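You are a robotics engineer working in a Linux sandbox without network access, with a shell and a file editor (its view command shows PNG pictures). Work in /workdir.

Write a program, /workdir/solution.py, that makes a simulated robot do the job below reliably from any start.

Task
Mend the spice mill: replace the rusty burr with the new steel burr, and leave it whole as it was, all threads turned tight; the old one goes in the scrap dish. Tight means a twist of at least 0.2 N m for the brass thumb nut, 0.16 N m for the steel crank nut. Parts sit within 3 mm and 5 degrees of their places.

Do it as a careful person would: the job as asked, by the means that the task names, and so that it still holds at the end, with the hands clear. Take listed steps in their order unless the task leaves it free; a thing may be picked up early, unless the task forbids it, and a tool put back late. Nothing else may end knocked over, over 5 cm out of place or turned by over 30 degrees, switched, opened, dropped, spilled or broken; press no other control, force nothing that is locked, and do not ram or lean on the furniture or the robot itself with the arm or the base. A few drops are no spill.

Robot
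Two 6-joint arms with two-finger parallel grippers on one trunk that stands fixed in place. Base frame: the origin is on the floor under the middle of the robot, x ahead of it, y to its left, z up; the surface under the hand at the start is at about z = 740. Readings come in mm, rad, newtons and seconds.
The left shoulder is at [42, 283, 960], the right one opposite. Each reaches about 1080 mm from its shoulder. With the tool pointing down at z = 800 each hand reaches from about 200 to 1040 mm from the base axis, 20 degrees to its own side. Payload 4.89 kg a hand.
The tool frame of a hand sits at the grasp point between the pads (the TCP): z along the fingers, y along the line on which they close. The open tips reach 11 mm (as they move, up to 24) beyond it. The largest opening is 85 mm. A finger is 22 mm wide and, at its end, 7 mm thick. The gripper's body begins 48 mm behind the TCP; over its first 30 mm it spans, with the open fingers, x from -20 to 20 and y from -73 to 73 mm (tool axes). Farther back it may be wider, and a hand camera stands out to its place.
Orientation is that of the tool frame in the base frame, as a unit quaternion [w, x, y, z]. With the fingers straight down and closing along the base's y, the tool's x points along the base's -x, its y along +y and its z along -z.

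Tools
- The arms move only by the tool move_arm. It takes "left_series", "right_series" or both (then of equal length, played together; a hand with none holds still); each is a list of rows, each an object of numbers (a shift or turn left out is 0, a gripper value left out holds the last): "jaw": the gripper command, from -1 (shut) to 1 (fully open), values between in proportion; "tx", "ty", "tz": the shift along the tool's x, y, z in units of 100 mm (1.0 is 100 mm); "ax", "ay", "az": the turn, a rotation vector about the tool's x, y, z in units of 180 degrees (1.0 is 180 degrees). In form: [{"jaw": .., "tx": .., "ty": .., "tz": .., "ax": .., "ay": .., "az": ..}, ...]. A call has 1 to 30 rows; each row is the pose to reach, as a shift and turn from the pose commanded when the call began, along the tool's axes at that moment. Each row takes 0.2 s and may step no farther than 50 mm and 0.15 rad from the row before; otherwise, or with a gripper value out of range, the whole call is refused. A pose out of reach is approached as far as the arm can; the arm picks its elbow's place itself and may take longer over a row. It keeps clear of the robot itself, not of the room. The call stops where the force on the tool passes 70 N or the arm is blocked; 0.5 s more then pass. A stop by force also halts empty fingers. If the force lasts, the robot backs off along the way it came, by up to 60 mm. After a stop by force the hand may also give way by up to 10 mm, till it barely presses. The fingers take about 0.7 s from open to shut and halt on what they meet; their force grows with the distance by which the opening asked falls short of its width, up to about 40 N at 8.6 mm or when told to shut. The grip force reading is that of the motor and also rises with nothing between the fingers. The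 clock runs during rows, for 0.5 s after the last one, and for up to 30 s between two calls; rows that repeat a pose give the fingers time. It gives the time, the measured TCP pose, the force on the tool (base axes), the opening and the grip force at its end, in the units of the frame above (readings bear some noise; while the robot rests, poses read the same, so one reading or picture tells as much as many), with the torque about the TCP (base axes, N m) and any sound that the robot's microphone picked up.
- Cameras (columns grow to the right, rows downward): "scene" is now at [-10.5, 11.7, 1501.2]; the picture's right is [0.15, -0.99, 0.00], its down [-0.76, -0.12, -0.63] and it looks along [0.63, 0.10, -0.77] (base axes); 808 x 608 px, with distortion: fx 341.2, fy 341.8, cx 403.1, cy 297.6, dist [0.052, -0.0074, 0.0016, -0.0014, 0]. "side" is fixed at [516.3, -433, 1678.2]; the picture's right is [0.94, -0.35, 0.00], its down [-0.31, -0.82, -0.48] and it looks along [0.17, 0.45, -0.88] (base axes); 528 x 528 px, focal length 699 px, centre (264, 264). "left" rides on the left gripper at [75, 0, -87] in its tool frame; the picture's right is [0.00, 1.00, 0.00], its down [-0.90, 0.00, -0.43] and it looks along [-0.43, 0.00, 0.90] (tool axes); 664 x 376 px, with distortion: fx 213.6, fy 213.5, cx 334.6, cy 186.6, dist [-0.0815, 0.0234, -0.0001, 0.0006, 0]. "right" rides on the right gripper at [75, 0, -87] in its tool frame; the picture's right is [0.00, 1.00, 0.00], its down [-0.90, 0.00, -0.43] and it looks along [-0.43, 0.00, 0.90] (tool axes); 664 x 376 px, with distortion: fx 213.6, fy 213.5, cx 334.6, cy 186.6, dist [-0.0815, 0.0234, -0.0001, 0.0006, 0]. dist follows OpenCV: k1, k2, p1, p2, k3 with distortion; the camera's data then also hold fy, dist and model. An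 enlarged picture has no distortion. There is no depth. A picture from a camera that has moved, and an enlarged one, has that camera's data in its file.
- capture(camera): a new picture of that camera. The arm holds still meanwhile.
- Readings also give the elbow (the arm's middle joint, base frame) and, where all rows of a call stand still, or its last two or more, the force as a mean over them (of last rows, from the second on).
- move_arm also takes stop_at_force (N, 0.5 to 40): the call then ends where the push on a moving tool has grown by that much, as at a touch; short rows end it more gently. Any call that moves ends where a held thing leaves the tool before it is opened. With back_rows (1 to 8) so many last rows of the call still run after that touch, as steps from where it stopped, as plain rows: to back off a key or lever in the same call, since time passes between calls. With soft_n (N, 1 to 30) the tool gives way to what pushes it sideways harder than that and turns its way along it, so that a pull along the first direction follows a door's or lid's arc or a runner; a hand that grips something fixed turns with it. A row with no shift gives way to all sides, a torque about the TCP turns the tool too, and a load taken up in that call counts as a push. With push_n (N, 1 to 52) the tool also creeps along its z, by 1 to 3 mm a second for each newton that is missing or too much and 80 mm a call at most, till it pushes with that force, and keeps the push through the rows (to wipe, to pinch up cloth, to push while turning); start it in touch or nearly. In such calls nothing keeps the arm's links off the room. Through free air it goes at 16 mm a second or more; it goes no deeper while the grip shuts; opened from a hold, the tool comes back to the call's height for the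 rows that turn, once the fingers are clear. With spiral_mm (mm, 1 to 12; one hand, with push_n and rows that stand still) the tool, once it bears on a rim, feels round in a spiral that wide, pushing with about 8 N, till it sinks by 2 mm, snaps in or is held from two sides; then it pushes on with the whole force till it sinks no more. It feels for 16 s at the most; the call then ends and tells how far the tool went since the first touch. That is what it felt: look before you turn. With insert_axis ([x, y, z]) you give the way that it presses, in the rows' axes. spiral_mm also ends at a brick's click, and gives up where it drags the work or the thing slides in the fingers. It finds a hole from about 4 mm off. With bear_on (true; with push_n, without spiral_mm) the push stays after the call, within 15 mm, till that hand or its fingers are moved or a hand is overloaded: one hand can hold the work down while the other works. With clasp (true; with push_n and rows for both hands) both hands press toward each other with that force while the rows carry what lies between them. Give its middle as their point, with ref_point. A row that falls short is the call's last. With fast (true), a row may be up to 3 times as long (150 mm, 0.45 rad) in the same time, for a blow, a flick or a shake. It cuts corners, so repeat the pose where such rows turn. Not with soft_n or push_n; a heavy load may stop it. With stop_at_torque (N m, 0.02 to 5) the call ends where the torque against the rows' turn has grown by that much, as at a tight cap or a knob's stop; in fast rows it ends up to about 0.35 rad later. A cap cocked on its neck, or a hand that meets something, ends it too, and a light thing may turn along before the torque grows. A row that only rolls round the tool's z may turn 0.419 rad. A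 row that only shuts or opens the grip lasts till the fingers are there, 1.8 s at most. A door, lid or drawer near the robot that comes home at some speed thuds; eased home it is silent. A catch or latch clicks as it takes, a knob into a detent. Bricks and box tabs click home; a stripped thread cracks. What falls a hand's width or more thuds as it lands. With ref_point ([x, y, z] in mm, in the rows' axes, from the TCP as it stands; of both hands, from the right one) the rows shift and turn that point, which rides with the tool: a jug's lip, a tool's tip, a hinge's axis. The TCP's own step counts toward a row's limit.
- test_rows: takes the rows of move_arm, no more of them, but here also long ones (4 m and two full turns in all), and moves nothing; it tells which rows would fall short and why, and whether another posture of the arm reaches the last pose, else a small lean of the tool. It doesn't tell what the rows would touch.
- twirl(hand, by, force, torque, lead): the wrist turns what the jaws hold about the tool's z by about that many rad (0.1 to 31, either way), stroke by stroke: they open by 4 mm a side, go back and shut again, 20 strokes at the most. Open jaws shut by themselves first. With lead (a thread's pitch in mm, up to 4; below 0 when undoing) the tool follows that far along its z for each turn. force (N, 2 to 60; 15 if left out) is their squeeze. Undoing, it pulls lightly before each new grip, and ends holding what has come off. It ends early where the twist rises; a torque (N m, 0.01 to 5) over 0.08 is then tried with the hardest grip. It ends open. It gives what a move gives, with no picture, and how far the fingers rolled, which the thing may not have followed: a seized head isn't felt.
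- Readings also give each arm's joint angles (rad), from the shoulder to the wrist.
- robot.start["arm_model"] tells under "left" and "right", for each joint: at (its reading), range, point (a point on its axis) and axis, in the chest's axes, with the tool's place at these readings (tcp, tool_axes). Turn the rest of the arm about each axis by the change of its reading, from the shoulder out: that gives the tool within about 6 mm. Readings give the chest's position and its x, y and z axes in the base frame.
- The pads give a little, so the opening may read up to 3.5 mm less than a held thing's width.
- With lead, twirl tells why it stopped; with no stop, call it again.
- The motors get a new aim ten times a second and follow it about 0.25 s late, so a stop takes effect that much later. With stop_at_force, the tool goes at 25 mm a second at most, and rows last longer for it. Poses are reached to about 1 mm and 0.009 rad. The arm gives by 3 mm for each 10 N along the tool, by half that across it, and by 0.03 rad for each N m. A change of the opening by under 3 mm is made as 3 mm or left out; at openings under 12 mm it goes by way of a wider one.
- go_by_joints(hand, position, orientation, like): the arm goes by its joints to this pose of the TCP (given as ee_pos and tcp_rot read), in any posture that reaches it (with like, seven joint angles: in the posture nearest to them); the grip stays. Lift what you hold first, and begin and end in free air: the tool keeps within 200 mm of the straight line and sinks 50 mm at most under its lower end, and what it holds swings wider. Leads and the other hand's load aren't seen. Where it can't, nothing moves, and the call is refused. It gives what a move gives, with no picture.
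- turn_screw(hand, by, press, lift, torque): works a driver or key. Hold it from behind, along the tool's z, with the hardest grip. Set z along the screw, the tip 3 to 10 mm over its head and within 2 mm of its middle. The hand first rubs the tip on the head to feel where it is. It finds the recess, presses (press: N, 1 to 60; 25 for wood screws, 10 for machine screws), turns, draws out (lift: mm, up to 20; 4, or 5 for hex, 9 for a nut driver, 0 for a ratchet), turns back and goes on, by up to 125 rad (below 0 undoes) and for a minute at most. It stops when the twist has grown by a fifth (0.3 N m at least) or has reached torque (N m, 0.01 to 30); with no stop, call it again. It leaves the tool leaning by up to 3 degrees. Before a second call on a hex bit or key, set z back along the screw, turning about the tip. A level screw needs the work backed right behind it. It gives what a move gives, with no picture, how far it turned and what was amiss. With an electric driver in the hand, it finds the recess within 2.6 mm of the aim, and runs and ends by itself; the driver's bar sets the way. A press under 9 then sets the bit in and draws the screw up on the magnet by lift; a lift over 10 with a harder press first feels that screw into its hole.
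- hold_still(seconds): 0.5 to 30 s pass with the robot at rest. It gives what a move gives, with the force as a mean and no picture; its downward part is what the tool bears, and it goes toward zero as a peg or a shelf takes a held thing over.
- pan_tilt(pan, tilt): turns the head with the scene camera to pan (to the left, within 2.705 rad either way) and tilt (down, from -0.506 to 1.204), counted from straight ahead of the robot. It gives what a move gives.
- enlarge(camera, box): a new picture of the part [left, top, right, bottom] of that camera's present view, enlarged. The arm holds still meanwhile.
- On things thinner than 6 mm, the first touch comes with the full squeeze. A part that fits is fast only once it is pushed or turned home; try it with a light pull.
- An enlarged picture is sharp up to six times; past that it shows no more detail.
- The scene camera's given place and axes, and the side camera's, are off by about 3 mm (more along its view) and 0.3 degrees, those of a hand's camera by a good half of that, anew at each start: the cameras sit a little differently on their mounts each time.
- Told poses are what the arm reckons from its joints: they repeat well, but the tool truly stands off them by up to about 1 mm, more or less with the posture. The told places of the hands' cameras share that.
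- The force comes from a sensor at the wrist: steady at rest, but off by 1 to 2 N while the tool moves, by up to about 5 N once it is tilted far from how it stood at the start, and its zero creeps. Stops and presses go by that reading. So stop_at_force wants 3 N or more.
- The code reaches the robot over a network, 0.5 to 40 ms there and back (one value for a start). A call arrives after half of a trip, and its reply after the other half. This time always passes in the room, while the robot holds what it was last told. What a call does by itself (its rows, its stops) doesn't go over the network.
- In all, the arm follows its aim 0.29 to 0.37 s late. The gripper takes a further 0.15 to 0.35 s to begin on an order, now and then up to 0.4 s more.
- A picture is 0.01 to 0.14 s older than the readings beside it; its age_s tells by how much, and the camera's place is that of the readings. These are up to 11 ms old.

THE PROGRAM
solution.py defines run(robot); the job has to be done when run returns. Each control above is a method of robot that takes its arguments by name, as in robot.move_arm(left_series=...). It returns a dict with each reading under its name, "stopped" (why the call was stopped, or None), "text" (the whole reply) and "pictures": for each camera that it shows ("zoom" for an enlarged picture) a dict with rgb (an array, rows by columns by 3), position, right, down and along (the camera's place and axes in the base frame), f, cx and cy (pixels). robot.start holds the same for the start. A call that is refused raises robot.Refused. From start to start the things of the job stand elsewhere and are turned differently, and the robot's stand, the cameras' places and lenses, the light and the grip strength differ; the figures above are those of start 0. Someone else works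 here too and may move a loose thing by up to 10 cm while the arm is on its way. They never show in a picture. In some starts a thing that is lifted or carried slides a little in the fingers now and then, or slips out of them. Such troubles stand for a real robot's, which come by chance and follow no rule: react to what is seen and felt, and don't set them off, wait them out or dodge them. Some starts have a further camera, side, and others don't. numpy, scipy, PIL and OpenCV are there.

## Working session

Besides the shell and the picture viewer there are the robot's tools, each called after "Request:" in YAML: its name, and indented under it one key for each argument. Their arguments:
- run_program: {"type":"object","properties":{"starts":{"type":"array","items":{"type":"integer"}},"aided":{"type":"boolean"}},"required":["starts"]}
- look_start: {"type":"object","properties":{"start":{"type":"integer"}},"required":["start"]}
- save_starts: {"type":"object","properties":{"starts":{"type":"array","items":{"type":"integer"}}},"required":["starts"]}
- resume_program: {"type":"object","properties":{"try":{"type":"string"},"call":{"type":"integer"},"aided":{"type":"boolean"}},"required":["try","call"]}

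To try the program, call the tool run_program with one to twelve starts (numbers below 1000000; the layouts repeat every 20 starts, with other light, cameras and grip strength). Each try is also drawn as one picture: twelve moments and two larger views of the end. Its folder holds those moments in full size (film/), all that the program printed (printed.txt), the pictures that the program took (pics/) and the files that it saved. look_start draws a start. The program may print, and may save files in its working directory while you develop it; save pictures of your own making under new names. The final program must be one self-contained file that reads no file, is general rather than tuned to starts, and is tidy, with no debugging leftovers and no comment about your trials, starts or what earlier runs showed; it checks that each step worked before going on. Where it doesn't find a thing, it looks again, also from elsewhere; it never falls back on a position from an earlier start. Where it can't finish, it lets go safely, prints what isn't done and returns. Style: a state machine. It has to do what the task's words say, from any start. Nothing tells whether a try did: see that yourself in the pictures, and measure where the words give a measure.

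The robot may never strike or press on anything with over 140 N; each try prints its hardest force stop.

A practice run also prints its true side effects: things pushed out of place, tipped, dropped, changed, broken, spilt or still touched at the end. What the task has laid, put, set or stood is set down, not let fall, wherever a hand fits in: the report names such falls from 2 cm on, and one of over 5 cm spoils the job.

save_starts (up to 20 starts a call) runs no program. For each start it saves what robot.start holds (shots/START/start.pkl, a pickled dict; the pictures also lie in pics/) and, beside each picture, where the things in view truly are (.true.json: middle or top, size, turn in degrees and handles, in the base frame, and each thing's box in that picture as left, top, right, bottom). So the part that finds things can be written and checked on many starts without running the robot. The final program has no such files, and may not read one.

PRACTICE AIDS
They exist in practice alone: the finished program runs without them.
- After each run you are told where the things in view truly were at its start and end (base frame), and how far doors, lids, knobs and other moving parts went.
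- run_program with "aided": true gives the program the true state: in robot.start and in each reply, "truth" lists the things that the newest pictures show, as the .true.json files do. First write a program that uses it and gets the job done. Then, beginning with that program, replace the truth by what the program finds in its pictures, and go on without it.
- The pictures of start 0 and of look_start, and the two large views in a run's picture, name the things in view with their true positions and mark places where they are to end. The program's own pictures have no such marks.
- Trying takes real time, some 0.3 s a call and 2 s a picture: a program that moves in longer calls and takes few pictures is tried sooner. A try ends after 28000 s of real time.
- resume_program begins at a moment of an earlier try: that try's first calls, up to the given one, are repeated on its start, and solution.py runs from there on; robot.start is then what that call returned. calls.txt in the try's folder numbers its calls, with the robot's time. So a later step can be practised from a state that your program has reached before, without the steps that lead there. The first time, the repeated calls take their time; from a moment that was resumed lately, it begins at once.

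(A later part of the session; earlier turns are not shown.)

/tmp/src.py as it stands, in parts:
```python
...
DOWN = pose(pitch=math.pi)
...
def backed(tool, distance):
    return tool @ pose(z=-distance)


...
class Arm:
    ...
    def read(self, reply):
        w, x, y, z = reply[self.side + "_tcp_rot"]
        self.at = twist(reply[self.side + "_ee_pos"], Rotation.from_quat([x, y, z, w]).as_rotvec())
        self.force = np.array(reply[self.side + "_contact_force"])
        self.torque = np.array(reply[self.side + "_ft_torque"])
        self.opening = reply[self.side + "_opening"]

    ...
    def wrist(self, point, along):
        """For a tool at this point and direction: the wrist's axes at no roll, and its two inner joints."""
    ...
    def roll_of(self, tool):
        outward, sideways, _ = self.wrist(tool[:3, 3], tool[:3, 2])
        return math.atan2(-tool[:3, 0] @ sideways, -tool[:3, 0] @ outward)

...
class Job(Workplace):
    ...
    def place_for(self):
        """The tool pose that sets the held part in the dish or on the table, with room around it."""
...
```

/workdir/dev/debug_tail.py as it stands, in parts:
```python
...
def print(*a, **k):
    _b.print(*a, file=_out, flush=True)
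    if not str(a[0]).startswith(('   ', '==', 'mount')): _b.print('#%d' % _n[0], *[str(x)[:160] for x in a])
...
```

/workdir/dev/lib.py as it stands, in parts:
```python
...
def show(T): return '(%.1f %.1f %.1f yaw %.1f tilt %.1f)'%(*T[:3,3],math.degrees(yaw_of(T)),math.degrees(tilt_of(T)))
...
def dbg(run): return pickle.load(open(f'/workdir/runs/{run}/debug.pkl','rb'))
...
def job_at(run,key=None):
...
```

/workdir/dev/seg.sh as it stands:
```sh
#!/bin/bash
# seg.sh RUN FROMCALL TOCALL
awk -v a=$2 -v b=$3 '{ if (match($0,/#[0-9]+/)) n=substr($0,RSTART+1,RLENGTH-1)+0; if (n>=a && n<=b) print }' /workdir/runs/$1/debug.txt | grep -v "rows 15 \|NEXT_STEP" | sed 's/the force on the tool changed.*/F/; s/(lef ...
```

```bash
cd /workdir && dev/seg.sh 020_start13 44 75 230
```

```text
   #45 152s l rows 1 {'saf': 4.0} (367.7 77.0 953.0 y126.6 t0.2) w 2.76 F [ 0.8  2.3 -1.3] Tz -0.01 op 26.8 
   #46 152s l rows 1 {'saf': 4.0} (367.0 76.2 957.7 y126.5 t0.2) w 2.75 F [ 0.3 -0.3 -0.4] Tz -0.02 op 26.8 
   DROP after 25 mm (367.3 76.5 982.2 y126.4 t0.3) op 0.0
steel crank nut: forced drop
== RECOVER steel crank nut #48 156s cpu 79
   #49 157s l rows 1  (367.3 76.5 982.2 y126.4 t0.3) w 2.75 F [ 0.2 -0.3 -0.3] Tz -0.04 op 36.8 
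== LOCATE steel crank nut #50 158s cpu 79
   fit MILL (367.1 76.5 740.0 y8.9 t0.0) sup 0.73/0.71 d [-0.27 -0.02 -0.  ] dyaw -0.2 pics [52, 54, 56]
   fit STEEL_NUT (367.5 76.6 927.3 y0.7 t0.8) sup 0.63/0.60 d [-0.62 -0.94  1.27] dyaw 0.7 pics [52, 54, 56]
   fit STEEL_NUT (367.5 76.6 927.4 y0.1 t0.7) sup 0.62/0.59 d [-0.62 -0.92 -4.64] dyaw 0.1 pics [52, 54, 56]
   fit STEEL_NUT (367.5 76.6 927.2 y0.7 t0.4) sup 0.62/0.60 d [-0.55 -0.92  7.18] dyaw 0.7 pics [52, 54, 56]
   fit STEEL_NUT (367.6 76.7 927.2 y0.7 t0.0) sup 0.62/0.60 d [ 0.1   0.11 -0.04] dyaw 0.0 pics [52, 54, 56]
   HUNT steel crank nut 7s on mill middle [367.  77. 934.] mill [367.  77.] TRUE [(368, 77, 934, 'y-131 t0')]
== APPROACH steel crank nut #56 165s cpu 80
   grasp left TABLE (367.1 76.5 952.2 y171.0 t0.0) w 27.5 rest tilt 0 place lean 0
   fit MILL (367.2 76.6 740.0 y9.1 t0.0) sup 0.77/0.75 d [0.12 0.12 0.  ] dyaw 0.2 pics [58]
   #60 172s l rows 8 {'saf': 6} (367.2 76.6 952.8 y171.2 t0.2) w -2.75 F [0.1 0.  0.7] Tz 0.00 op 36.0 
== UNSCREW steel crank nut #60 172s cpu 81
   #62 177s l rows 1 {'saf': 4.0} (368.3 77.1 953.1 y126.3 t0.4) w 2.75 F [1.  0.2 0.4] Tz -0.11 op 27.2 row 1 : F
steel crank nut: it slipped out of the fingers
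== RECOVER steel crank nut #65 187s cpu 81
   #66 189s l rows 1  (367.8 81.5 954.4 y98.8 t0.5) w 2.27 F [1.  5.1 2. ] Tz -0.11 op 37.2 
== LOCATE steel crank nut #67 190s cpu 81
   fit MILL (367.1 77.3 740.0 y8.9 t0.0) sup 0.20/0.19 d [-0.12  0.63  0.  ] dyaw -0.2 pics [69, 71, 73]
   fit MILL (366.9 77.7 740.0 y8.7 t0.0) sup 0.21/0.19 d [-0.19  0.39 -0.  ] dyaw -0.2 pics [69, 71, 73]
   fit MILL (365.8 77.7 740.0 y10.1 t0.0) sup 0.21/0.20 d [-1.26  0.4   0.  ] dyaw 1.2 pics [69, 71, 73]
   search MILL 5s ['(351.8 74.3 740.0 y29.5 t0.0) 0.71/0.66', '(351.8 74.3 740.0 y29.5 t0.0) 0.71/0.66', '(352.0 74.0 740.0 y-61.0 t0.0) 0.47/0.42'] pics [76, 78]
   fit MILL (352.4 74.3 740.0 y29.6 t0.0) sup 0.73/0.69 d [ 0.61  0.05 -0.  ] dyaw 0.1 pics [81, 83, 85]
   fit STEEL_NUT (352.4 71.1 918.3 y-1.4 t1.0) sup 0.31/0.28 d [-0.96 -1.23 -1.74] dyaw -1.4 pics [81, 83, 85]
   fit STEEL_NUT (352.3 73.8 928.8 y7.2 t1.7) sup 0.31/0.30 d [-1.1   1.44  2.75] dyaw 7.2 pics [81, 83, 85]
   fit STEEL_NUT (350.9 73.5 930.7 y0.9 t2.3) sup 0.30/0.28 d [ 0.54 -1.83 -1.31] dyaw 0.9 pics [81, 83, 85]
   fit STEEL_NUT (352.7 73.9 929.1 y7.2 t0.0) sup 0.33/0.28 d [0.41 0.17 0.37] dyaw -0.0 pics [81, 83, 85]
   search STEEL_NUT 2s ['(359.2 15.4 842.4 y0.7 t1.7) 0.79/0.77', '(359.2 15.3 841.9 y0.0 t1.5) 0.79/0.77', '(358.8 15.0 859.4 y0.9 t178.8) 0.70/0.69'] pics [81, 83, 85]
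   fit STEEL_NUT (359.0 15.4 842.5 y6.8 t0.7) sup 0.71/0.67 d [-0.13 -0.06  0.05] dyaw 6.1 pics [88, 90, 92]
   search STEEL_NUT 1s ['(359.0 15.3 842.5 y-0.1 t0.7) 0.72/0.69', '(359.2 15.4 860.5 y0.6 t179.4) 0.61/0.56', '(353.7 5.6 858.8 y55.1 t90.6) 0.27/0.24'] pics [88, 90, 92]
   is_twin steel crank nut (359.0 15.3 842.5 y-0.1 t0.7) [0.13 0.32 0.62] False
   fit STEEL_NUT (359.2 15.3 842.5 y-0.1 t0.0) sup 0.71/0.68 d [0.14 0.03 0.01] dyaw -0.0 pics [88, 90, 92]
   HUNT steel crank nut 37s (359.2 15.3 842.5 y-0.1 t0.0) middle [359.  15. 850.] mill [352.  74.] TRUE [(359, 16, 849, 'y-22 t0')]
```

```bash
cd /workdir && dev/seg.sh 020_start17 385 436 230; ls runs/020_start17; sed -n 395,436p runs/020_start17/calls.txt | cut -c1-220
```

```text
== APPROACH crank #387 945s cpu 293
   grasp left TABLE (368.0 262.8 770.1 y8.6 t42.4) w 26 rest tilt 0 place lean 50
   fit CRANK (427.1 207.2 755.5 y111.4 t90.2) sup 0.77/0.67 d [0.37 0.52 0.  ] dyaw 0.5 pics [390]
   #392 958s l rows 7 {'saf': 6} (367.4 262.6 769.8 y8.9 t42.5) w 0.69 F [ 0.8 -1.2  1.4] Tz 0.16 op 41.2 
== PICK crank #392 958s cpu 294
   #393 960s l rows 1  (367.3 262.6 769.8 y8.9 t42.4) w 0.69 F [ 0.6 -1.  -0.3] Tz 0.12 op 23.9 
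   #394 960s l rows 1 {'saf': 8} (367.6 262.7 774.8 y8.8 t42.4) w 0.69 F [ 0.5 -1.2 -1.7] Tz 0.14 op 23.9 
== SET_DOWN crank #395 962s cpu 294
   DROP after 116 mm (371.4 288.5 820.3 y24.3 t35.2) op 23.9
crank: forced drop
== RECOVER crank #397 965s cpu 295
   #398 966s l rows 1  (371.4 288.5 820.3 y24.3 t35.2) w 0.65 F [ 0.8 -1.2 -0.8] Tz 0.14 op 34.9 
== LOCATE crank #400 968s cpu 295
   search CRANK 43s ['(426.9 241.4 747.5 y144.1 t4.6) 0.46/0.23', '(557.9 115.6 742.7 y-122.5 t1.8) 0.33/0.26', '(426.9 237.8 758.0 y153.5 t154.0) 0.31/0.27'] pics [402, 404, 406]
   search CRANK 34s ['(426.8 236.2 757.5 y150.4 t151.2) 0.38/0.33', '(348.7 270.7 753.0 y-21.1 t162.1) 0.35/0.31', '(426.4 237.4 755.7 y149.2 t166.3) 0.35/0.29'] pics [408, 410, 412]
   fit CRANK (426.0 239.1 758.4 y152.3 t151.4) sup 0.30/0.21 d [-0.76  2.91  0.82] dyaw 1.9 pics [415, 417, 419]
   search CRANK 3s ['(427.6 241.0 754.6 y144.9 t75.6) 0.73/0.57', '(427.9 240.7 755.2 y140.4 t76.4) 0.52/0.50', '(427.2 241.1 755.0 y148.5 t75.3) 0.48/0.46'] pics [415, 417, 419]
   is_twin crank (427.6 241.0 754.6 y144.9 t75.6) [-0.74 -0.65 -0.42] False
   HUNT crank 80s (427.6 241.0 754.6 y144.9 t75.6) middle [388. 255. 756.] mill [425.  84.] TRUE [(385, 251, 756, 'y144 t75')]
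== APPROACH crank #419 1048s cpu 376
   grasp left TABLE (346.2 261.5 767.1 y53.2 t35.6) w 26 rest tilt 0 place lean 40
   fit CRANK (428.0 241.4 754.6 y143.4 t75.6) sup 0.78/0.64 d [0.47 0.42 0.  ] dyaw -1.4 pics [422]
   #424 1059s l rows 7 {'saf': 6} (347.4 263.5 767.3 y51.8 t35.5) w 1.39 F [ 0.6 -1.1 -0.1] Tz 0.12 op 41.2 
== PICK crank #424 1059s cpu 377
   #425 1060s l rows 1  (347.4 263.5 767.3 y51.8 t35.5) w 1.39 F [ 0.8 -1.1 -0.1] Tz 0.13 op 24.8 
   #426 1061s l rows 1 {'saf': 8} (347.3 263.7 771.7 y51.7 t35.5) w 1.38 F [ 0.8 -0.8 -1.5] Tz 0.10 op 24.8 
== SET_DOWN crank #427 1063s cpu 377
crank: the left arm fell 135 mm short
== RECOVER crank #429 1066s cpu 377
== SET_DOWN crank #430 1067s cpu 377
crank: the left arm fell 120 mm short
== RECOVER crank #432 1070s cpu 377
== SET_DOWN crank #433 1071s cpu 377
   held crank d [ 0.69 -0.99  0.3 ] turn [-0.05  0.18  0.2 ] sup 0.83 pic 436 
calls.txt
debug.pkl
debug.txt
film
film.png
pics
printed.txt
solution.py
395 961.8 s move_arm
396 964.1 s move_arm
397 965.0 s move_arm
398 966.3 s move_arm
399 967.2 s move_arm
400 968.1 s move_arm
401 970.8 s move_arm
402 970.8 s enlarge
403 973.0 s move_arm
404 973.1 s enlarge
405 975.3 s move_arm
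406 975.3 s enlarge
407 1006.5 s move_arm
408 1006.5 s enlarge
409 1008.7 s move_arm
410 1008.7 s enlarge
411 1010.9 s move_arm
412 1011.0 s enlarge
413 1042.3 s move_arm
414 1044.2 s move_arm
415 1044.2 s enlarge
416 1046.0 s move_arm
417 1046.0 s enlarge
418 1047.9 s move_arm
419 1047.9 s enlarge
420 1054.2 s move_arm
421 1055.5 s move_arm
422 1055.5 s enlarge
423 1056.8 s move_arm
424 1058.9 s move_arm
425 1060.4 s move_arm
426 1061.3 s move_arm
427 1062.6 s move_arm
428 1064.9 s move_arm
429 1065.9 s move_arm
430 1067.2 s move_arm
431 1068.5 s move_arm
432 1069.5 s move_arm
433 1070.8 s move_arm
434 1073.7 s move_arm
435 1075.0 s move_arm
436 1075.0 s enlarge
```

```bash
cd /workdir && awk '{ if (match($0,/#[0-9]+/)) n=substr($0,RSTART+1,RLENGTH-1)+0; if (n>=36 && n<=67) print }' runs/020_start13/debug.txt | grep -v "fit " | cut -c1-220; ls runs/020_start13/pics | head -40
```

```text
   #36 116s l rows 15  (368.1 77.8 948.5 y126.1 t0.2) w 2.75 F [3.  2.9 0.1] Tz -0.04 op 27.2 
   #37 121s l rows 15  (367.5 76.6 948.5 y171.2 t0.3) w -2.75 F [ 0.1 -0.3 -0.1] Tz -0.02 op 36.8 
   #38 125s l rows 15  (367.7 78.2 949.6 y126.5 t0.3) w 2.75 F [2.6 5.6 0.6] Tz -0.03 op 28.0 
   #39 129s l rows 15  (367.6 76.5 949.1 y171.1 t0.3) w -2.75 F [-0.2 -0.3  0.1] Tz -0.03 op 36.4 
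   #40 134s l rows 15  (368.0 77.6 950.4 y126.3 t0.1) w 2.75 F [ 3.   2.8 -0.1] Tz -0.06 op 26.8 
   #41 138s l rows 15  (367.1 76.3 950.3 y171.2 t0.2) w -2.75 F [ 0.2 -0.1  0.1] Tz -0.02 op 36.8 
   #42 142s l rows 15  (367.5 77.8 951.3 y126.5 t0.1) w 2.75 F [0.5 2.7 0.4] Tz -0.02 op 28.0 
   #43 146s l rows 15  (367.4 76.4 951.1 y171.2 t0.4) w -2.75 F [-0.1 -0.4  0. ] Tz -0.02 op 36.4 
   #44 151s l rows 15  (367.9 77.6 951.4 y126.6 t0.3) w 2.76 F [0.9 2.9 0. ] Tz -0.02 op 26.8 
   #45 152s l rows 1 {'stop_at_for': 4.0} (367.7 77.0 953.0 y126.6 t0.2) w 2.76 F [ 0.8  2.3 -1.3] Tz -0.01 op 26.8 
   #46 152s l rows 1 {'stop_at_for': 4.0} (367.0 76.2 957.7 y126.5 t0.2) w 2.75 F [ 0.3 -0.3 -0.4] Tz -0.02 op 26.8 
   DROP after 25 mm (367.3 76.5 982.2 y126.4 t0.3) op 0.0
steel crank nut: forced drop
== RECOVER steel crank nut #48 156s cpu 79
   #49 157s l rows 1  (367.3 76.5 982.2 y126.4 t0.3) w 2.75 F [ 0.2 -0.3 -0.3] Tz -0.04 op 36.8 
== NEXT_STEP steel crank nut #50 158s cpu 79
== LOCATE steel crank nut #50 158s cpu 79
   HUNT steel crank nut 7s on mill middle [367.  77. 934.] mill [367.  77.] TRUE [(368, 77, 934, 'y-131 t0')]
== NEXT_STEP steel crank nut #56 165s cpu 80
== APPROACH steel crank nut #56 165s cpu 80
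   grasp left TABLE (367.1 76.5 952.2 y171.0 t0.0) w 27.5 rest tilt 0 place lean 0
   #60 172s l rows 8 {'stop_at_for': 6} (367.2 76.6 952.8 y171.2 t0.2) w -2.75 F [0.1 0.  0.7] Tz 0.00 op 36.0 
== UNSCREW steel crank nut #60 172s cpu 81
   #61 176s l rows 15  (368.4 77.0 953.1 y126.0 t0.5) w 2.75 F [ 4.7 -0.7  0. ] Tz -0.32 op 27.2 
   #62 177s l rows 1 {'stop_at_for': 4.0} (368.3 77.1 953.1 y126.3 t0.4) w 2.75 F [1.  0.2 0.4] Tz -0.11 op 27.2 row 1 (left hand): the force on the tool changed by as much as w
   #64 183s l rows 15  (366.2 76.2 953.2 y171.3 t0.4) w -2.75 F [ 0.3 -0.3  0.1] Tz 0.01 op 36.0 
   #65 187s l rows 15  (367.4 79.8 954.0 y98.5 t0.5) w 2.27 F [ 1.7  4.5 -0.5] Tz -0.05 op 0.0 row 14 (left hand): the held thing left the tool; the commanded 
steel crank nut: it slipped out of the fingers
== RECOVER steel crank nut #65 187s cpu 81
   #66 189s l rows 1  (367.8 81.5 954.4 y98.8 t0.5) w 2.27 F [1.  5.1 2. ] Tz -0.11 op 37.2 
== NEXT_STEP steel crank nut #67 190s cpu 81
== LOCATE steel crank nut #67 190s cpu 81
   search MILL 5s ['(351.8 74.3 740.0 y29.5 t0.0) 0.71/0.66', '(351.8 74.3 740.0 y29.5 t0.0) 0.71/0.66', '(352.0 74.0 740.0 y-61.0 t0.0) 0.47/0.42'] pics [76, 78]
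   search STEEL_NUT 2s ['(359.2 15.4 842.4 y0.7 t1.7) 0.79/0.77', '(359.2 15.3 841.9 y0.0 t1.5) 0.79/0.77', '(358.8 15.0 859.4 y0.9 t178.8) 0.70/0.69'] pics [81, 83, 85]
   search STEEL_NUT 1s ['(359.0 15.3 842.5 y-0.1 t0.7) 0.72/0.69', '(359.2 15.4 860.5 y0.6 t179.4) 0.61/0.56', '(353.7 5.6 858.8 y55.1 t90.6) 0.27/0.24'] pics [88, 90, 92]
   is_twin steel crank nut (359.0 15.3 842.5 y-0.1 t0.7) [0.13 0.32 0.62] False
   HUNT steel crank nut 37s (359.2 15.3 842.5 y-0.1 t0.0) middle [359.  15. 850.] mill [352.  74.] TRUE [(359, 16, 849, 'y-22 t0')]
000_left.json
000_left.png
000_right.json
000_right.png
000_scene.json
000_scene.png
000_side.json
000_side.png
007_zoom.json
007_zoom.png
009_zoom.json
009_zoom.png
011_zoom.json
011_zoom.png
014_zoom.json
014_zoom.png
017_zoom.json
017_zoom.png
019_zoom.json
019_zoom.png
021_zoom.json
021_zoom.png
025_zoom.json
025_zoom.png
027_zoom.json
027_zoom.png
030_zoom.json
030_zoom.png
034_zoom.json
034_zoom.png
068_zoom.json
068_zoom.png
071_zoom.json
071_zoom.png
073_zoom.json
073_zoom.png
075_zoom.json
075_zoom.png
088_zoom.json
088_zoom.png
```

```bash
cd /workdir && sed -n 56,70p runs/020_start13/calls.txt && cat > solution.py <<'EOF'
import math, numpy as np
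def run(robot):
    def p(tag, r):
        print(tag, 'pos', r['left_ee_pos'], 'F', r['left_contact_force'], 'T', r['left_ft_torque'], 'op', r['left_opening'], r['stopped'], [ (t['name'][:12], [round(x,1) for x in t['centre']], round(t['yaw']), round(t['tilt'],1)) for t in ((r.get('truth') or {}).get('things') if isinstance(r.get('truth'), dict) else r.get('truth') or []) if t['name'] in ('steel crank nut',) or 'mill' in t['name']])
    p('cap', robot.capture(camera='left'))
    p('shut', robot.move_arm(left_series=[{'jaw': -1}]))
    p('cap', robot.capture(camera='left'))
    for k in range(7):
        r = robot.move_arm(left_series=[{'az': -0.393 * j / math.pi, 'tz': -0.000625 * j} for j in (1, 2)])
        p('turn%d' % k, r)
        p('cap', robot.capture(camera='left'))
EOF
```

```text
56 164.8 s enlarge
57 168.0 s move_arm
58 168.0 s enlarge
59 169.4 s move_arm
60 171.7 s move_arm
61 175.9 s move_arm
62 177.0 s move_arm
63 178.1 s move_arm
64 182.6 s move_arm
65 187.1 s move_arm
66 189.1 s move_arm
67 190.4 s move_arm
68 191.9 s move_arm
69 191.9 s enlarge
70 194.6 s move_arm
```

Request:
resume_program:
  try: "020_start13"
  call: 60
  aided: true

```text
start 13: the program crashed; ended at 172 s after 1 calls; force stops 0; side effects: none; picture: runs/021_start13/film.png
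truly, at the start (base frame, mm): wooden spice mill middle [368.0, 77.0, 836.0], turned -126.0 degrees; steel burr middle [491.0, 376.0, 786.0], turned -145.0 degrees; copper hopper middle [368.0, 77.0, 873.0], turned -81.0 degrees; mill crank middle [329.0, 71.0, 925.0], turned -171.0 degrees; brass thumb nut middle [355.0, 158.0, 853.0], turned -126.0 degrees; brass thumb nut middle [380.0, -4.0, 853.0], turned -126.0 degrees; steel crank nut middle [368.0, 77.0, 927.0], turned -126.0 degrees; rusty burr middle [368.0, 77.0, 880.0], turned -171.0 degrees; spice scrap top [479.0, -132.0, 744.0], turned -63.0 degrees; scrap dish middle [479.0, -132.0, 752.0], turned -63.0 degrees; spice mill drawer middle [348.0, 91.0, 774.0], slid to 0.0 (shut 0.0, open 70.0); spare part board middle [492.0, 338.0, 750.0], turned -100.0 degrees; spice mill leaflet middle [725.0, 112.0, 873.0], turned -74.0 degrees
truly, at the end (base frame, mm): wooden spice mill middle [368.0, 77.0, 836.0], turned -126.0 degrees; steel burr middle [491.0, 376.0, 786.0], turned -145.0 degrees; copper hopper middle [368.0, 77.0, 873.0], turned -81.0 degrees; mill crank middle [329.0, 71.0, 924.0], turned -171.0 degrees; brass thumb nut middle [355.0, 158.0, 853.0], turned -126.0 degrees; brass thumb nut middle [380.0, -4.0, 853.0], turned -126.0 degrees; steel crank nut middle [368.0, 77.0, 934.0], turned -131.0 degrees; rusty burr middle [368.0, 77.0, 880.0], turned -171.0 degrees; spice scrap top [479.0, -132.0, 744.0], turned -63.0 degrees; spice mill drawer middle [348.0, 91.0, 774.0], slid to 0.0 (shut 0.0, open 70.0); scrap dish middle [479.0, -132.0, 752.0], turned -63.0 degrees; spare part board middle [492.0, 338.0, 750.0], turned -100.0 degrees; spice mill leaflet middle [725.0, 112.0,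 873.0], turned -74.0 degrees
truly, parts that move: spice mill drawer slides from 0 (shut) to 70 (open) mm: 0 at the start, 0 to 0 on the way, 0 at the end
Traceback (most recent call last):
  File "solution.py", line 5, in run
    p('cap', robot.capture(camera='left'))
    ~^^^^^^^^^^^^^^^^^^^^^^^^^^^^^^^^^^^^^
  File "solution.py", line 4, in p
    print(tag, 'pos', r['left_ee_pos'], 'F', r['left_contact_force'], 'T', r['left_ft_torque'], 'op', r['left_opening'], r['stopped'], [ (t['name'][:12], [round(x,1) for x in t['centre']], round(t['yaw']), round(t['tilt'],1)) for t in ((r.get('truth') or {}).get('things') if isinstance(r.get('truth'), dict) else r.get('truth') or []) if t['name'] in ('steel crank nut',) or 'mill' in t['name']])
                      ~^^^^^^^^^^^^^^^
KeyError: 'left_ee_pos'
```

```bash
cd /workdir && cat > solution.py <<'EOF'
import math, numpy as np
def run(robot):
    def p(tag, r):
        tr = r.get('truth') or []
        tr = tr['things'] if isinstance(tr, dict) else tr
        if 'left_ee_pos' in r: print(tag, r['left_ee_pos'], 'F', r['left_contact_force'], 'T', r['left_ft_torque'], 'op', r['left_opening'], r['stopped'])
        else: print('   ', [(t['name'][:8], [round(x,1) for x in t['centre']], round(t['yaw']), round(t['tilt'],1)) for t in tr if t['name'] in ('steel crank nut','wooden spice mill','mill crank')])
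    p('cap', robot.capture(camera='left'))
    p('shut', robot.move_arm(left_series=[{'jaw': -1}]))
    p('cap', robot.capture(camera='left'))
    for k in range(7):
        r = robot.move_arm(left_series=[{'az': -0.393 * j / math.pi, 'tz': -0.000625 * j} for j in (1, 2)])
        p('turn%d' % k, r)
        p('cap', robot.capture(camera='left'))
EOF
```

```text
(no output)
```

Request:
resume_program:
  try: "020_start13"
  call: 60
  aided: true

```text
start 13: the program ran to its end; ended at 181 s after 17 calls; force stops 0; side effects: spice top nut is still touched; picture: runs/022_start13/film.png
truly, at the start (base frame, mm): wooden spice mill middle [368.0, 77.0, 836.0], turned -126.0 degrees; steel burr middle [491.0, 376.0, 786.0], turned -145.0 degrees; copper hopper middle [368.0, 77.0, 873.0], turned -81.0 degrees; mill crank middle [329.0, 71.0, 925.0], turned -171.0 degrees; brass thumb nut middle [355.0, 158.0, 853.0], turned -126.0 degrees; brass thumb nut middle [380.0, -4.0, 853.0], turned -126.0 degrees; steel crank nut middle [368.0, 77.0, 927.0], turned -126.0 degrees; rusty burr middle [368.0, 77.0, 880.0], turned -171.0 degrees; spice scrap top [479.0, -132.0, 744.0], turned -63.0 degrees; scrap dish middle [479.0, -132.0, 752.0], turned -63.0 degrees; spice mill drawer middle [348.0, 91.0, 774.0], slid to 0.0 (shut 0.0, open 70.0); spare part board middle [492.0, 338.0, 750.0], turned -100.0 degrees; spice mill leaflet middle [725.0, 112.0, 873.0], turned -74.0 degrees
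truly, at the end (base frame, mm): wooden spice mill middle [368.0, 77.0, 836.0], turned -126.0 degrees; steel burr middle [491.0, 376.0, 786.0], turned -145.0 degrees; copper hopper middle [368.0, 77.0, 873.0], turned -81.0 degrees; mill crank middle [329.0, 71.0, 924.0], turned -171.0 degrees; brass thumb nut middle [354.0, 158.0, 853.0], turned -126.0 degrees; brass thumb nut middle [381.0, -4.0, 853.0], turned -126.0 degrees; steel crank nut middle [368.0, 77.0, 934.0], turned -128.0 degrees; rusty burr middle [368.0, 77.0, 880.0], turned -171.0 degrees; spice scrap top [479.0, -132.0, 744.0], turned -63.0 degrees; spice mill drawer middle [348.0, 91.0, 774.0], slid to 0.0 (shut 0.0, open 70.0); scrap dish middle [479.0, -132.0, 752.0], turned -63.0 degrees; spare part board middle [492.0, 338.0, 750.0], turned -100.0 degrees; spice mill leaflet middle [725.0, 112.0, 873.0], turned -74.0 degrees
truly, parts that move: spice mill drawer slides from 0 (shut) to 70 (open) mm: 0 at the start, 0 to 0 on the way, 0 at the end
    [('wooden s', [368.0, 77.0, 836.0], -126, 0), ('mill cra', [329.0, 71.0, 924.0], -171, 3), ('steel cr', [368.0, 77.0, 934.0], -131, 0)]
shut [367.6, 77.3, 952.7] F [0.5, 2.7, 1.3] T [0.17, 0.02, 0.01] op 28.0 None
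    [('wooden s', [368.0, 77.0, 836.0], -126, 0), ('mill cra', [329.0, 71.0, 924.0], -171, 3), ('steel cr', [368.0, 77.0, 934.0], -131, 0)]
turn0 [367.5, 76.8, 952.6] F [0.0, -0.4, 0.8] T [0.06, 0.05, -0.3] op 27.2 None
    [('wooden s', [368.0, 77.0, 836.0], -126, 0), ('mill cra', [329.0, 71.0, 924.0], -171, 3), ('steel cr', [368.0, 77.0, 934.0], -129, 0)]
turn1 [367.9, 76.6, 952.8] F [0.7, -0.3, 0.6] T [0.0, 0.01, -0.38] op 28.0 None
    [('wooden s', [368.0, 77.0, 836.0], -126, 0), ('mill cra', [329.0, 71.0, 924.0], -171, 3), ('steel cr', [368.0, 77.0, 934.0], -129, 0)]
turn2 [368.0, 77.4, 952.9] F [3.3, 0.4, 0.3] T [0.09, 0.02, -0.24] op 27.2 None
    [('wooden s', [368.0, 77.0, 836.0], -126, 0), ('mill cra', [329.0, 71.0, 924.0], -171, 3), ('steel cr', [368.0, 77.0, 934.0], -128, 0)]
turn3 [367.6, 77.7, 952.7] F [0.6, 2.8, 0.7] T [0.05, 0.03, -0.39] op 28.0 None
    [('wooden s', [368.0, 77.0, 836.0], -126, 0), ('mill cra', [329.0, 71.0, 924.0], -171, 3), ('steel cr', [368.0, 77.0, 934.0], -128, 0)]
turn4 [366.9, 76.9, 952.6] F [-0.3, 1.9, 0.9] T [0.06, 0.06, -0.26] op 27.2 None
    [('wooden s', [368.0, 77.0, 836.0], -126, 0), ('mill cra', [329.0, 71.0, 924.0], -171, 3), ('steel cr', [368.0, 77.0, 934.0], -128, 0)]
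turn5 [367.8, 76.8, 952.7] F [1.0, -0.9, 0.3] T [0.1, 0.02, -0.38] op 28.0 None
    [('wooden s', [368.0, 77.0, 836.0], -126, 0), ('mill cra', [329.0, 71.0, 924.0], -171, 3), ('steel cr', [368.0, 77.0, 934.0], -128, 0)]
turn6 [368.1, 77.3, 952.7] F [3.1, -0.2, 0.0] T [0.07, -0.1, -0.3] op 27.2 None
    [('wooden s', [368.0, 77.0, 836.0], -126, 0), ('mill cra', [329.0, 71.0, 924.0], -171, 3), ('steel cr', [368.0, 77.0, 934.0], -128, 0)]
```

```bash
cd /workdir && cat > solution.py <<'EOF'
import math, numpy as np
def run(robot):
    def p(tag, r):
        tr = r.get('truth') or []
        tr = tr['things'] if isinstance(tr, dict) else tr
        if 'left_ee_pos' in r: print(tag, r['left_ee_pos'], 'F', r['left_contact_force'], 'Tz', r['left_ft_torque'][2], 'op', r['left_opening'], r['stopped'])
        else: print('   ', [(t['name'][:8], [round(x,1) for x in t['centre']], round(t['yaw']), round(t['tilt'],1)) for t in tr if t['name'] in ('steel crank nut',)])
    def turn(a, rise, jaw=None, **o):
        n = math.ceil(abs(a) / 0.4)
        rows = ([{'jaw': jaw}] if jaw is not None else []) + [{'az': -a * j / n / math.pi, 'tz': -rise * j / n / 100} for j in range(1, n + 1)]
        p('turn %.1f' % a, robot.move_arm(left_series=rows, **o)); p('cap', robot.capture(camera='left'))
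    p('pull0', robot.move_arm(left_series=[{'jaw': -1}]))
    p('pull', robot.move_arm(left_series=[{'tz': -0.02}], stop_at_force=6))
    p('cap', robot.capture(camera='left'))
    p('back', robot.move_arm(left_series=[{'jaw': -0.13}, {'tz': 0.01}]))
    turn(5.0, 0)
    turn(-2.5, -0.4, -1)
    turn(-2.5, -0.4, -1)
    turn(2.5, 0.4, -1)
    turn(2.4, 0.4, -1)
    turn(-2.5, 0, -0.13)
    turn(1.2, 0.2, -1)
    turn(1.2, 0.2, -1)
    p('pull', robot.move_arm(left_series=[{'tz': -0.04}], stop_at_force=6))
    p('cap', robot.capture(camera='left'))
EOF
```

```text
(no output)
```

Request:
resume_program:
  try: "020_start13"
  call: 60
  aided: true

```text
start 13: the program ran to its end; ended at 196 s after 22 calls; force stops 0; side effects: spice top nut is still touched; picture: runs/023_start13/film.png
truly, at the start (base frame, mm): wooden spice mill middle [368.0, 77.0, 836.0], turned -126.0 degrees; steel burr middle [491.0, 376.0, 786.0], turned -145.0 degrees; copper hopper middle [368.0, 77.0, 873.0], turned -81.0 degrees; mill crank middle [329.0, 71.0, 925.0], turned -171.0 degrees; brass thumb nut middle [355.0, 158.0, 853.0], turned -126.0 degrees; brass thumb nut middle [380.0, -4.0, 853.0], turned -126.0 degrees; steel crank nut middle [368.0, 77.0, 927.0], turned -126.0 degrees; rusty burr middle [368.0, 77.0, 880.0], turned -171.0 degrees; spice scrap top [479.0, -132.0, 744.0], turned -63.0 degrees; scrap dish middle [479.0, -132.0, 752.0], turned -63.0 degrees; spice mill drawer middle [348.0, 91.0, 774.0], slid to 0.0 (shut 0.0, open 70.0); spare part board middle [492.0, 338.0, 750.0], turned -100.0 degrees; spice mill leaflet middle [725.0, 112.0, 873.0], turned -74.0 degrees
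truly, at the end (base frame, mm): wooden spice mill middle [368.0, 77.0, 836.0], turned -126.0 degrees; steel burr middle [491.0, 376.0, 786.0], turned -145.0 degrees; copper hopper middle [368.0, 77.0, 873.0], turned -81.0 degrees; mill crank middle [329.0, 71.0, 924.0], turned -171.0 degrees; brass thumb nut middle [355.0, 158.0, 853.0], turned -126.0 degrees; brass thumb nut middle [380.0, -4.0, 853.0], turned -126.0 degrees; steel crank nut middle [367.0, 77.0, 938.0], turned 4.0 degrees; rusty burr middle [368.0, 77.0, 880.0], turned -171.0 degrees; spice scrap top [479.0, -132.0, 744.0], turned -63.0 degrees; spice mill drawer middle [348.0, 91.0, 774.0], slid to 0.0 (shut 0.0, open 70.0); scrap dish middle [479.0, -132.0, 752.0], turned -63.0 degrees; spare part board middle [492.0, 338.0, 750.0], turned -100.0 degrees; spice mill leaflet middle [725.0, 112.0, 873.0], turned -74.0 degrees
truly, parts that move: spice mill drawer slides from 0 (shut) to 70 (open) mm: 0 at the start, 0 to 0 on the way, 0 at the end
pull0 [367.7, 77.4, 952.8] F [0.5, 3.0, 1.1] Tz 0.02 op 28.0 None
pull [367.7, 77.4, 952.8] F [0.5, 2.4, -1.8] Tz 0.01 op 28.0 None
    [('steel cr', [368.0, 77.0, 934.0], -131, 0)]
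back [367.6, 76.3, 953.5] F [0.4, -0.4, 0.3] Tz 0.01 op 36.8 None
turn 5.0 [367.5, 77.1, 953.5] F [0.2, -0.3, 0.0] Tz -0.02 op 36.8 None
    [('steel cr', [368.0, 77.0, 934.0], -132, 0)]
turn -2.5 [367.9, 77.9, 953.1] F [1.1, 4.3, 0.2] Tz 0.03 op 27.2 None
    [('steel cr', [368.0, 77.0, 934.0], 86, 0)]
turn -2.5 [368.5, 77.4, 952.7] F [3.4, 3.1, 0.0] Tz 0.03 op 27.2 None
    [('steel cr', [368.0, 77.0, 933.0], -57, 0)]
turn 2.5 [367.8, 77.7, 953.1] F [1.1, 3.8, 0.8] Tz -0.03 op 27.2 None
    [('steel cr', [368.0, 77.0, 934.0], 86, 0)]
turn 2.4 [367.7, 77.0, 953.6] F [3.1, -0.4, 0.1] Tz -0.01 op 27.2 None
    [('steel cr', [367.0, 77.0, 934.0], -135, 1)]
turn -2.5 [367.4, 76.9, 953.9] F [0.4, -0.1, 0.1] Tz -0.02 op 37.2 None
    [('steel cr', [367.0, 77.0, 934.0], -135, 0)]
turn 1.2 [367.7, 77.1, 954.0] F [0.3, -0.5, 0.3] Tz -0.01 op 27.6 None
    [('steel cr', [367.0, 77.0, 934.0], -64, 0)]
turn 1.2 [367.8, 77.2, 954.1] F [0.6, -0.1, 0.1] Tz -0.04 op 27.6 None
    [('steel cr', [367.0, 77.0, 934.0], 4, 0)]
pull [367.7, 77.3, 957.8] F [0.3, -0.5, -0.6] Tz -0.03 op 27.6 None
    [('steel cr', [367.0, 77.0, 938.0], 4, 0)]
```

```bash
cd /workdir && cat > /tmp/a.py <<'EOF'
exec(open('/workdir/dev/lib.py').read())
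d=dbg('020_start17')
for key in d['states']:
    if 425<=key[0]<=445 and key[1] in('SET_DOWN','RECOVER','APPROACH'):
        job=job_at('020_start17',key); arm=job.arm
        print(key,'aim',show(arm.aim@DOWN),'along',arm.aim[:3,2],'roll %.2f'%arm.roll_of(arm.aim),'wrist',backed(arm.aim,242)[:3,3])
        if key[1]=='SET_DOWN':
            arm.at=arm.aim
            t=job.place_for(); print('   goal',show(t@DOWN),'along',t[:3,2],'roll %.2f'%arm.roll_of(t),'wrist',backed(t,242)[:3,3], 'bend', arm.wrist(t[:3,3],t[:3,2])[2])
print(job.arm.base); m=d['start']['arm_model']['left']
for k in m: print(k, m[k])
EOF
python3 /tmp/a.py; dev/seg.sh 020_start17 433 470 200
```

```text
(427, 'SET_DOWN') aim (347.2 263.9 797.1 yaw 51.8 tilt 35.6) along [ 0.36  0.46 -0.81] roll 1.39 wrist [260.08 153.24 993.91]
   goal (389.3 440.1 774.6 yaw 94.9 tilt 40.1) along [ 0.05 -0.64 -0.77] roll 0.64 wrist [376.09 595.35 959.77] bend (array([ 321.72,  529.17, 1011.38]), array([ 218.96,  613.6 , 1011.38]))
(429, 'RECOVER') aim (358.5 309.5 819.1 yaw 66.2 tilt 22.5) along [ 0.33  0.2  -0.92] roll 1.19 wrist [ 278.97  262.05 1042.67]
(430, 'SET_DOWN') aim (358.5 309.4 844.2 yaw 66.2 tilt 22.5) along [ 0.33  0.2  -0.92] roll 1.19 wrist [ 278.94  262.   1067.72]
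   goal (389.3 440.1 774.6 yaw 94.9 tilt 40.1) along [ 0.05 -0.64 -0.77] roll 0.64 wrist [376.09 595.35 959.77] bend (array([ 321.72,  529.17, 1011.38]), array([ 218.96,  613.6 , 1011.38]))
(432, 'RECOVER') aim (362.9 326.7 845.1 yaw 70.9 tilt 18.6) along [ 0.31  0.09 -0.95] roll 1.12 wrist [ 288.85  304.46 1074.38]
(433, 'SET_DOWN') aim (362.9 326.7 870.1 yaw 70.9 tilt 18.6) along [ 0.31  0.09 -0.95] roll 1.12 wrist [ 288.84  304.45 1099.38]
   goal (389.3 440.1 774.6 yaw 94.9 tilt 40.1) along [ 0.05 -0.64 -0.77] roll 0.64 wrist [376.09 595.35 959.77] bend (array([ 321.72,  529.17, 1011.38]), array([ 218.96,  613.6 , 1011.38]))
(440, 'APPROACH') aim (386.4 475.1 817.7 yaw 94.9 tilt 40.0) along [ 0.05 -0.64 -0.77] roll 0.58 wrist [ 373.73  630.01 1003.18]
[ 59.9 420.  960. ]
at [0.05201, -0.11537, 0.0, 1.64602, 1.53153, 1.5708, 0.05184]
range [[-2.96706, 2.96706], [-1.65806, 1.95477], [0.0, 0.0], [0.03491, 2.86234], [-1.15192, 4.76475], [-2.96706, 2.96706], [-3.05433, 3.05433]]
point [[60.0, 420.0, 0.0], [52.8, 282.2, 0.0], [52.8, 282.2, 0.0], [10.8, 415.5, 422.2], [402.0, 395.2, 437.9], [395.4, 268.4, 437.9], [495.3, 263.2, 337.9]]
axis [[0.0, 0.0, -1.0], [0.0519, 0.9987, 0.0], [0.0, 0.0, 0.0], [0.0519, 0.9987, 0.0], [-0.0519, -0.9987, 0.0], [0.9987, -0.0519, 0.0008], [-0.0008, 0.0001, 1.0]]
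slides [False, False, False, False, False, False, False]
tcp [495.4, 263.2, 195.9]
tool_axes [[-1.0, 0.0001, -0.0008], [0.0001, 1.0, -0.0001], [0.0008, -0.0001, -1.0]]
== SET_DOWN crank #433 1071s cpu 377
   held crank d [ 0.69 -0.99  0.3 ] turn [-0.05  0.18  0.2 ] sup 0.83 pic 436 
   #437 1078s l rows 12 {'saf': 4.0} (389.2 439.8 775.5 y94.9 t40.0) w 0.64 F [ 1.   0.3 -0.9] Tz -0.06 op 24.8 row 12 : F
   #438 1079s l rows 1  (389.1 439.6 775.7 y94.8 t40.1) w 0.64 F [ 0.7  0.2 -0.2] Tz -0.04 op 37.9 
   fit CRANK (469.0 441.6 740.0 y-169.2 t0.0) sup 0.81/0.77 d [1.2  0.21 0.  ] dyaw -0.2 pics [440]
== APPROACH crank #440 1080s cpu 378
   grasp left MILL (469.0 441.6 765.0 y10.8 t0.0) w 31 rest tilt 0 place lean 0
   fit CRANK (468.6 441.8 740.0 y-169.3 t0.0) sup 0.87/0.85 d [-0.34  0.18  0.  ] dyaw -0.1 pics [442]
   #444 1087s l rows 8 {'saf': 6} (469.0 441.9 765.6 y10.7 t0.1) w -0.20 F [0.8 0.1 0.1] Tz 0.00 op 46.3 
== PICK crank #444 1087s cpu 378
   #445 1088s l rows 1  (468.9 441.9 765.7 y10.8 t0.2) w -0.20 F [0.7 0.  0.9] Tz 0.01 op 30.8 
   #446 1089s l rows 1 {'saf': 8} (468.9 441.7 769.4 y10.8 t0.1) w -0.20 F [ 0.6  0.3 -1.1] Tz -0.01 op 30.8 
== FIT_IN crank #447 1090s cpu 378
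   held crank d [-1.22  0.91  0.12] turn [0.03 1.14 0.84] sup 0.79 pic 449 
   fit MILL (424.8 83.4 740.0 y51.5 t0.0) sup 0.79/0.76 d [ 0.05 -0.23 -0.  ] dyaw 0.2 pics [449]
   #451 1100s l rows 8 {'saf': 4.0} (425.8 85.1 933.8 y-127.8 t1.0) w -1.77 F [0.5 0.  0.8] Tz 0.02 op 30.8 row 8 : F
   #455 1110s l rows 1  (424.6 83.6 935.3 y52.7 t1.4) w 1.41 F [0.5 0.2 0. ] Tz 0.00 op 42.8 
== ALIGN crank #457 1113s cpu 378
   fit MILL (424.9 83.7 740.0 y51.3 t0.0) sup 0.75/0.73 d [ 0.09  0.34 -0.  ] dyaw -0.1 pics [458]
   fit CRANK (424.8 83.7 907.5 y-128.7 t0.2) sup 0.74/0.66 d [-0.1  -0.01 -1.11] dyaw 0.1 pics [458]
   fit CRANK (424.8 83.7 907.5 y-128.7 t0.2) sup 0.74/0.66 d [-0.1  -0.02 -1.11] dyaw 3.5 pics [458]
   fit CRANK (424.8 83.7 907.5 y-128.7 t0.2) sup 0.74/0.66 d [-0.1  -0.01 -1.11] dyaw -3.3 pics [458]
   fit CRANK (424.9 83.7 907.4 y-128.8 t0.2) sup 0.69/0.62 d [-0.08 -0.02 -1.24] dyaw 6.8 pics [458]
   fit CRANK (424.8 83.7 907.7 y-124.2 t0.1) sup 0.37/0.29 d [-0.09 -0.01 -0.89] dyaw -2.3 pics [458]
== APPROACH steel crank nut #458 1113s cpu 379
   grasp left MILL (558.8 114.1 765.0 y-145.9 t0.0) w 27.5 rest tilt 0 place lean 0
   fit STEEL_NUT (559.0 113.9 740.0 y-10.9 t0.0) sup 0.82/0.81 d [ 0.21 -0.22  0.  ] dyaw 0.0 pics [462]
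   #464 1123s l rows 7 {'saf': 6} (559.1 113.6 765.3 y-146.1 t0.4) w -2.23 F [0.7 0.  0.3] Tz 0.02 op 42.8 
== PICK steel crank nut #464 1123s cpu 379
   #465 1125s l rows 1  (559.0 113.7 765.3 y-146.1 t0.2) w -2.23 F [ 0.5 -0.5  0.6] Tz 0.01 op 27.2 
   #466 1126s l rows 1 {'saf': 8} (559.1 113.7 769.5 y-146.1 t0.2) w -2.23 F [ 0.9  0.  -0.8] Tz -0.01 op 27.2 
== FIT_IN steel crank nut #467 1127s cpu 379
   held steel crank nut d [ 0.09  0.05 -1.17] turn [ 0. -0. -0.] sup 0.87 pic 469 
   fit MILL (425.0 83.4 740.0 y51.3 t0.0) sup 0.80/0.78 d [ 0.05 -0.34  0.  ] dyaw -0.0 pics [469]
```

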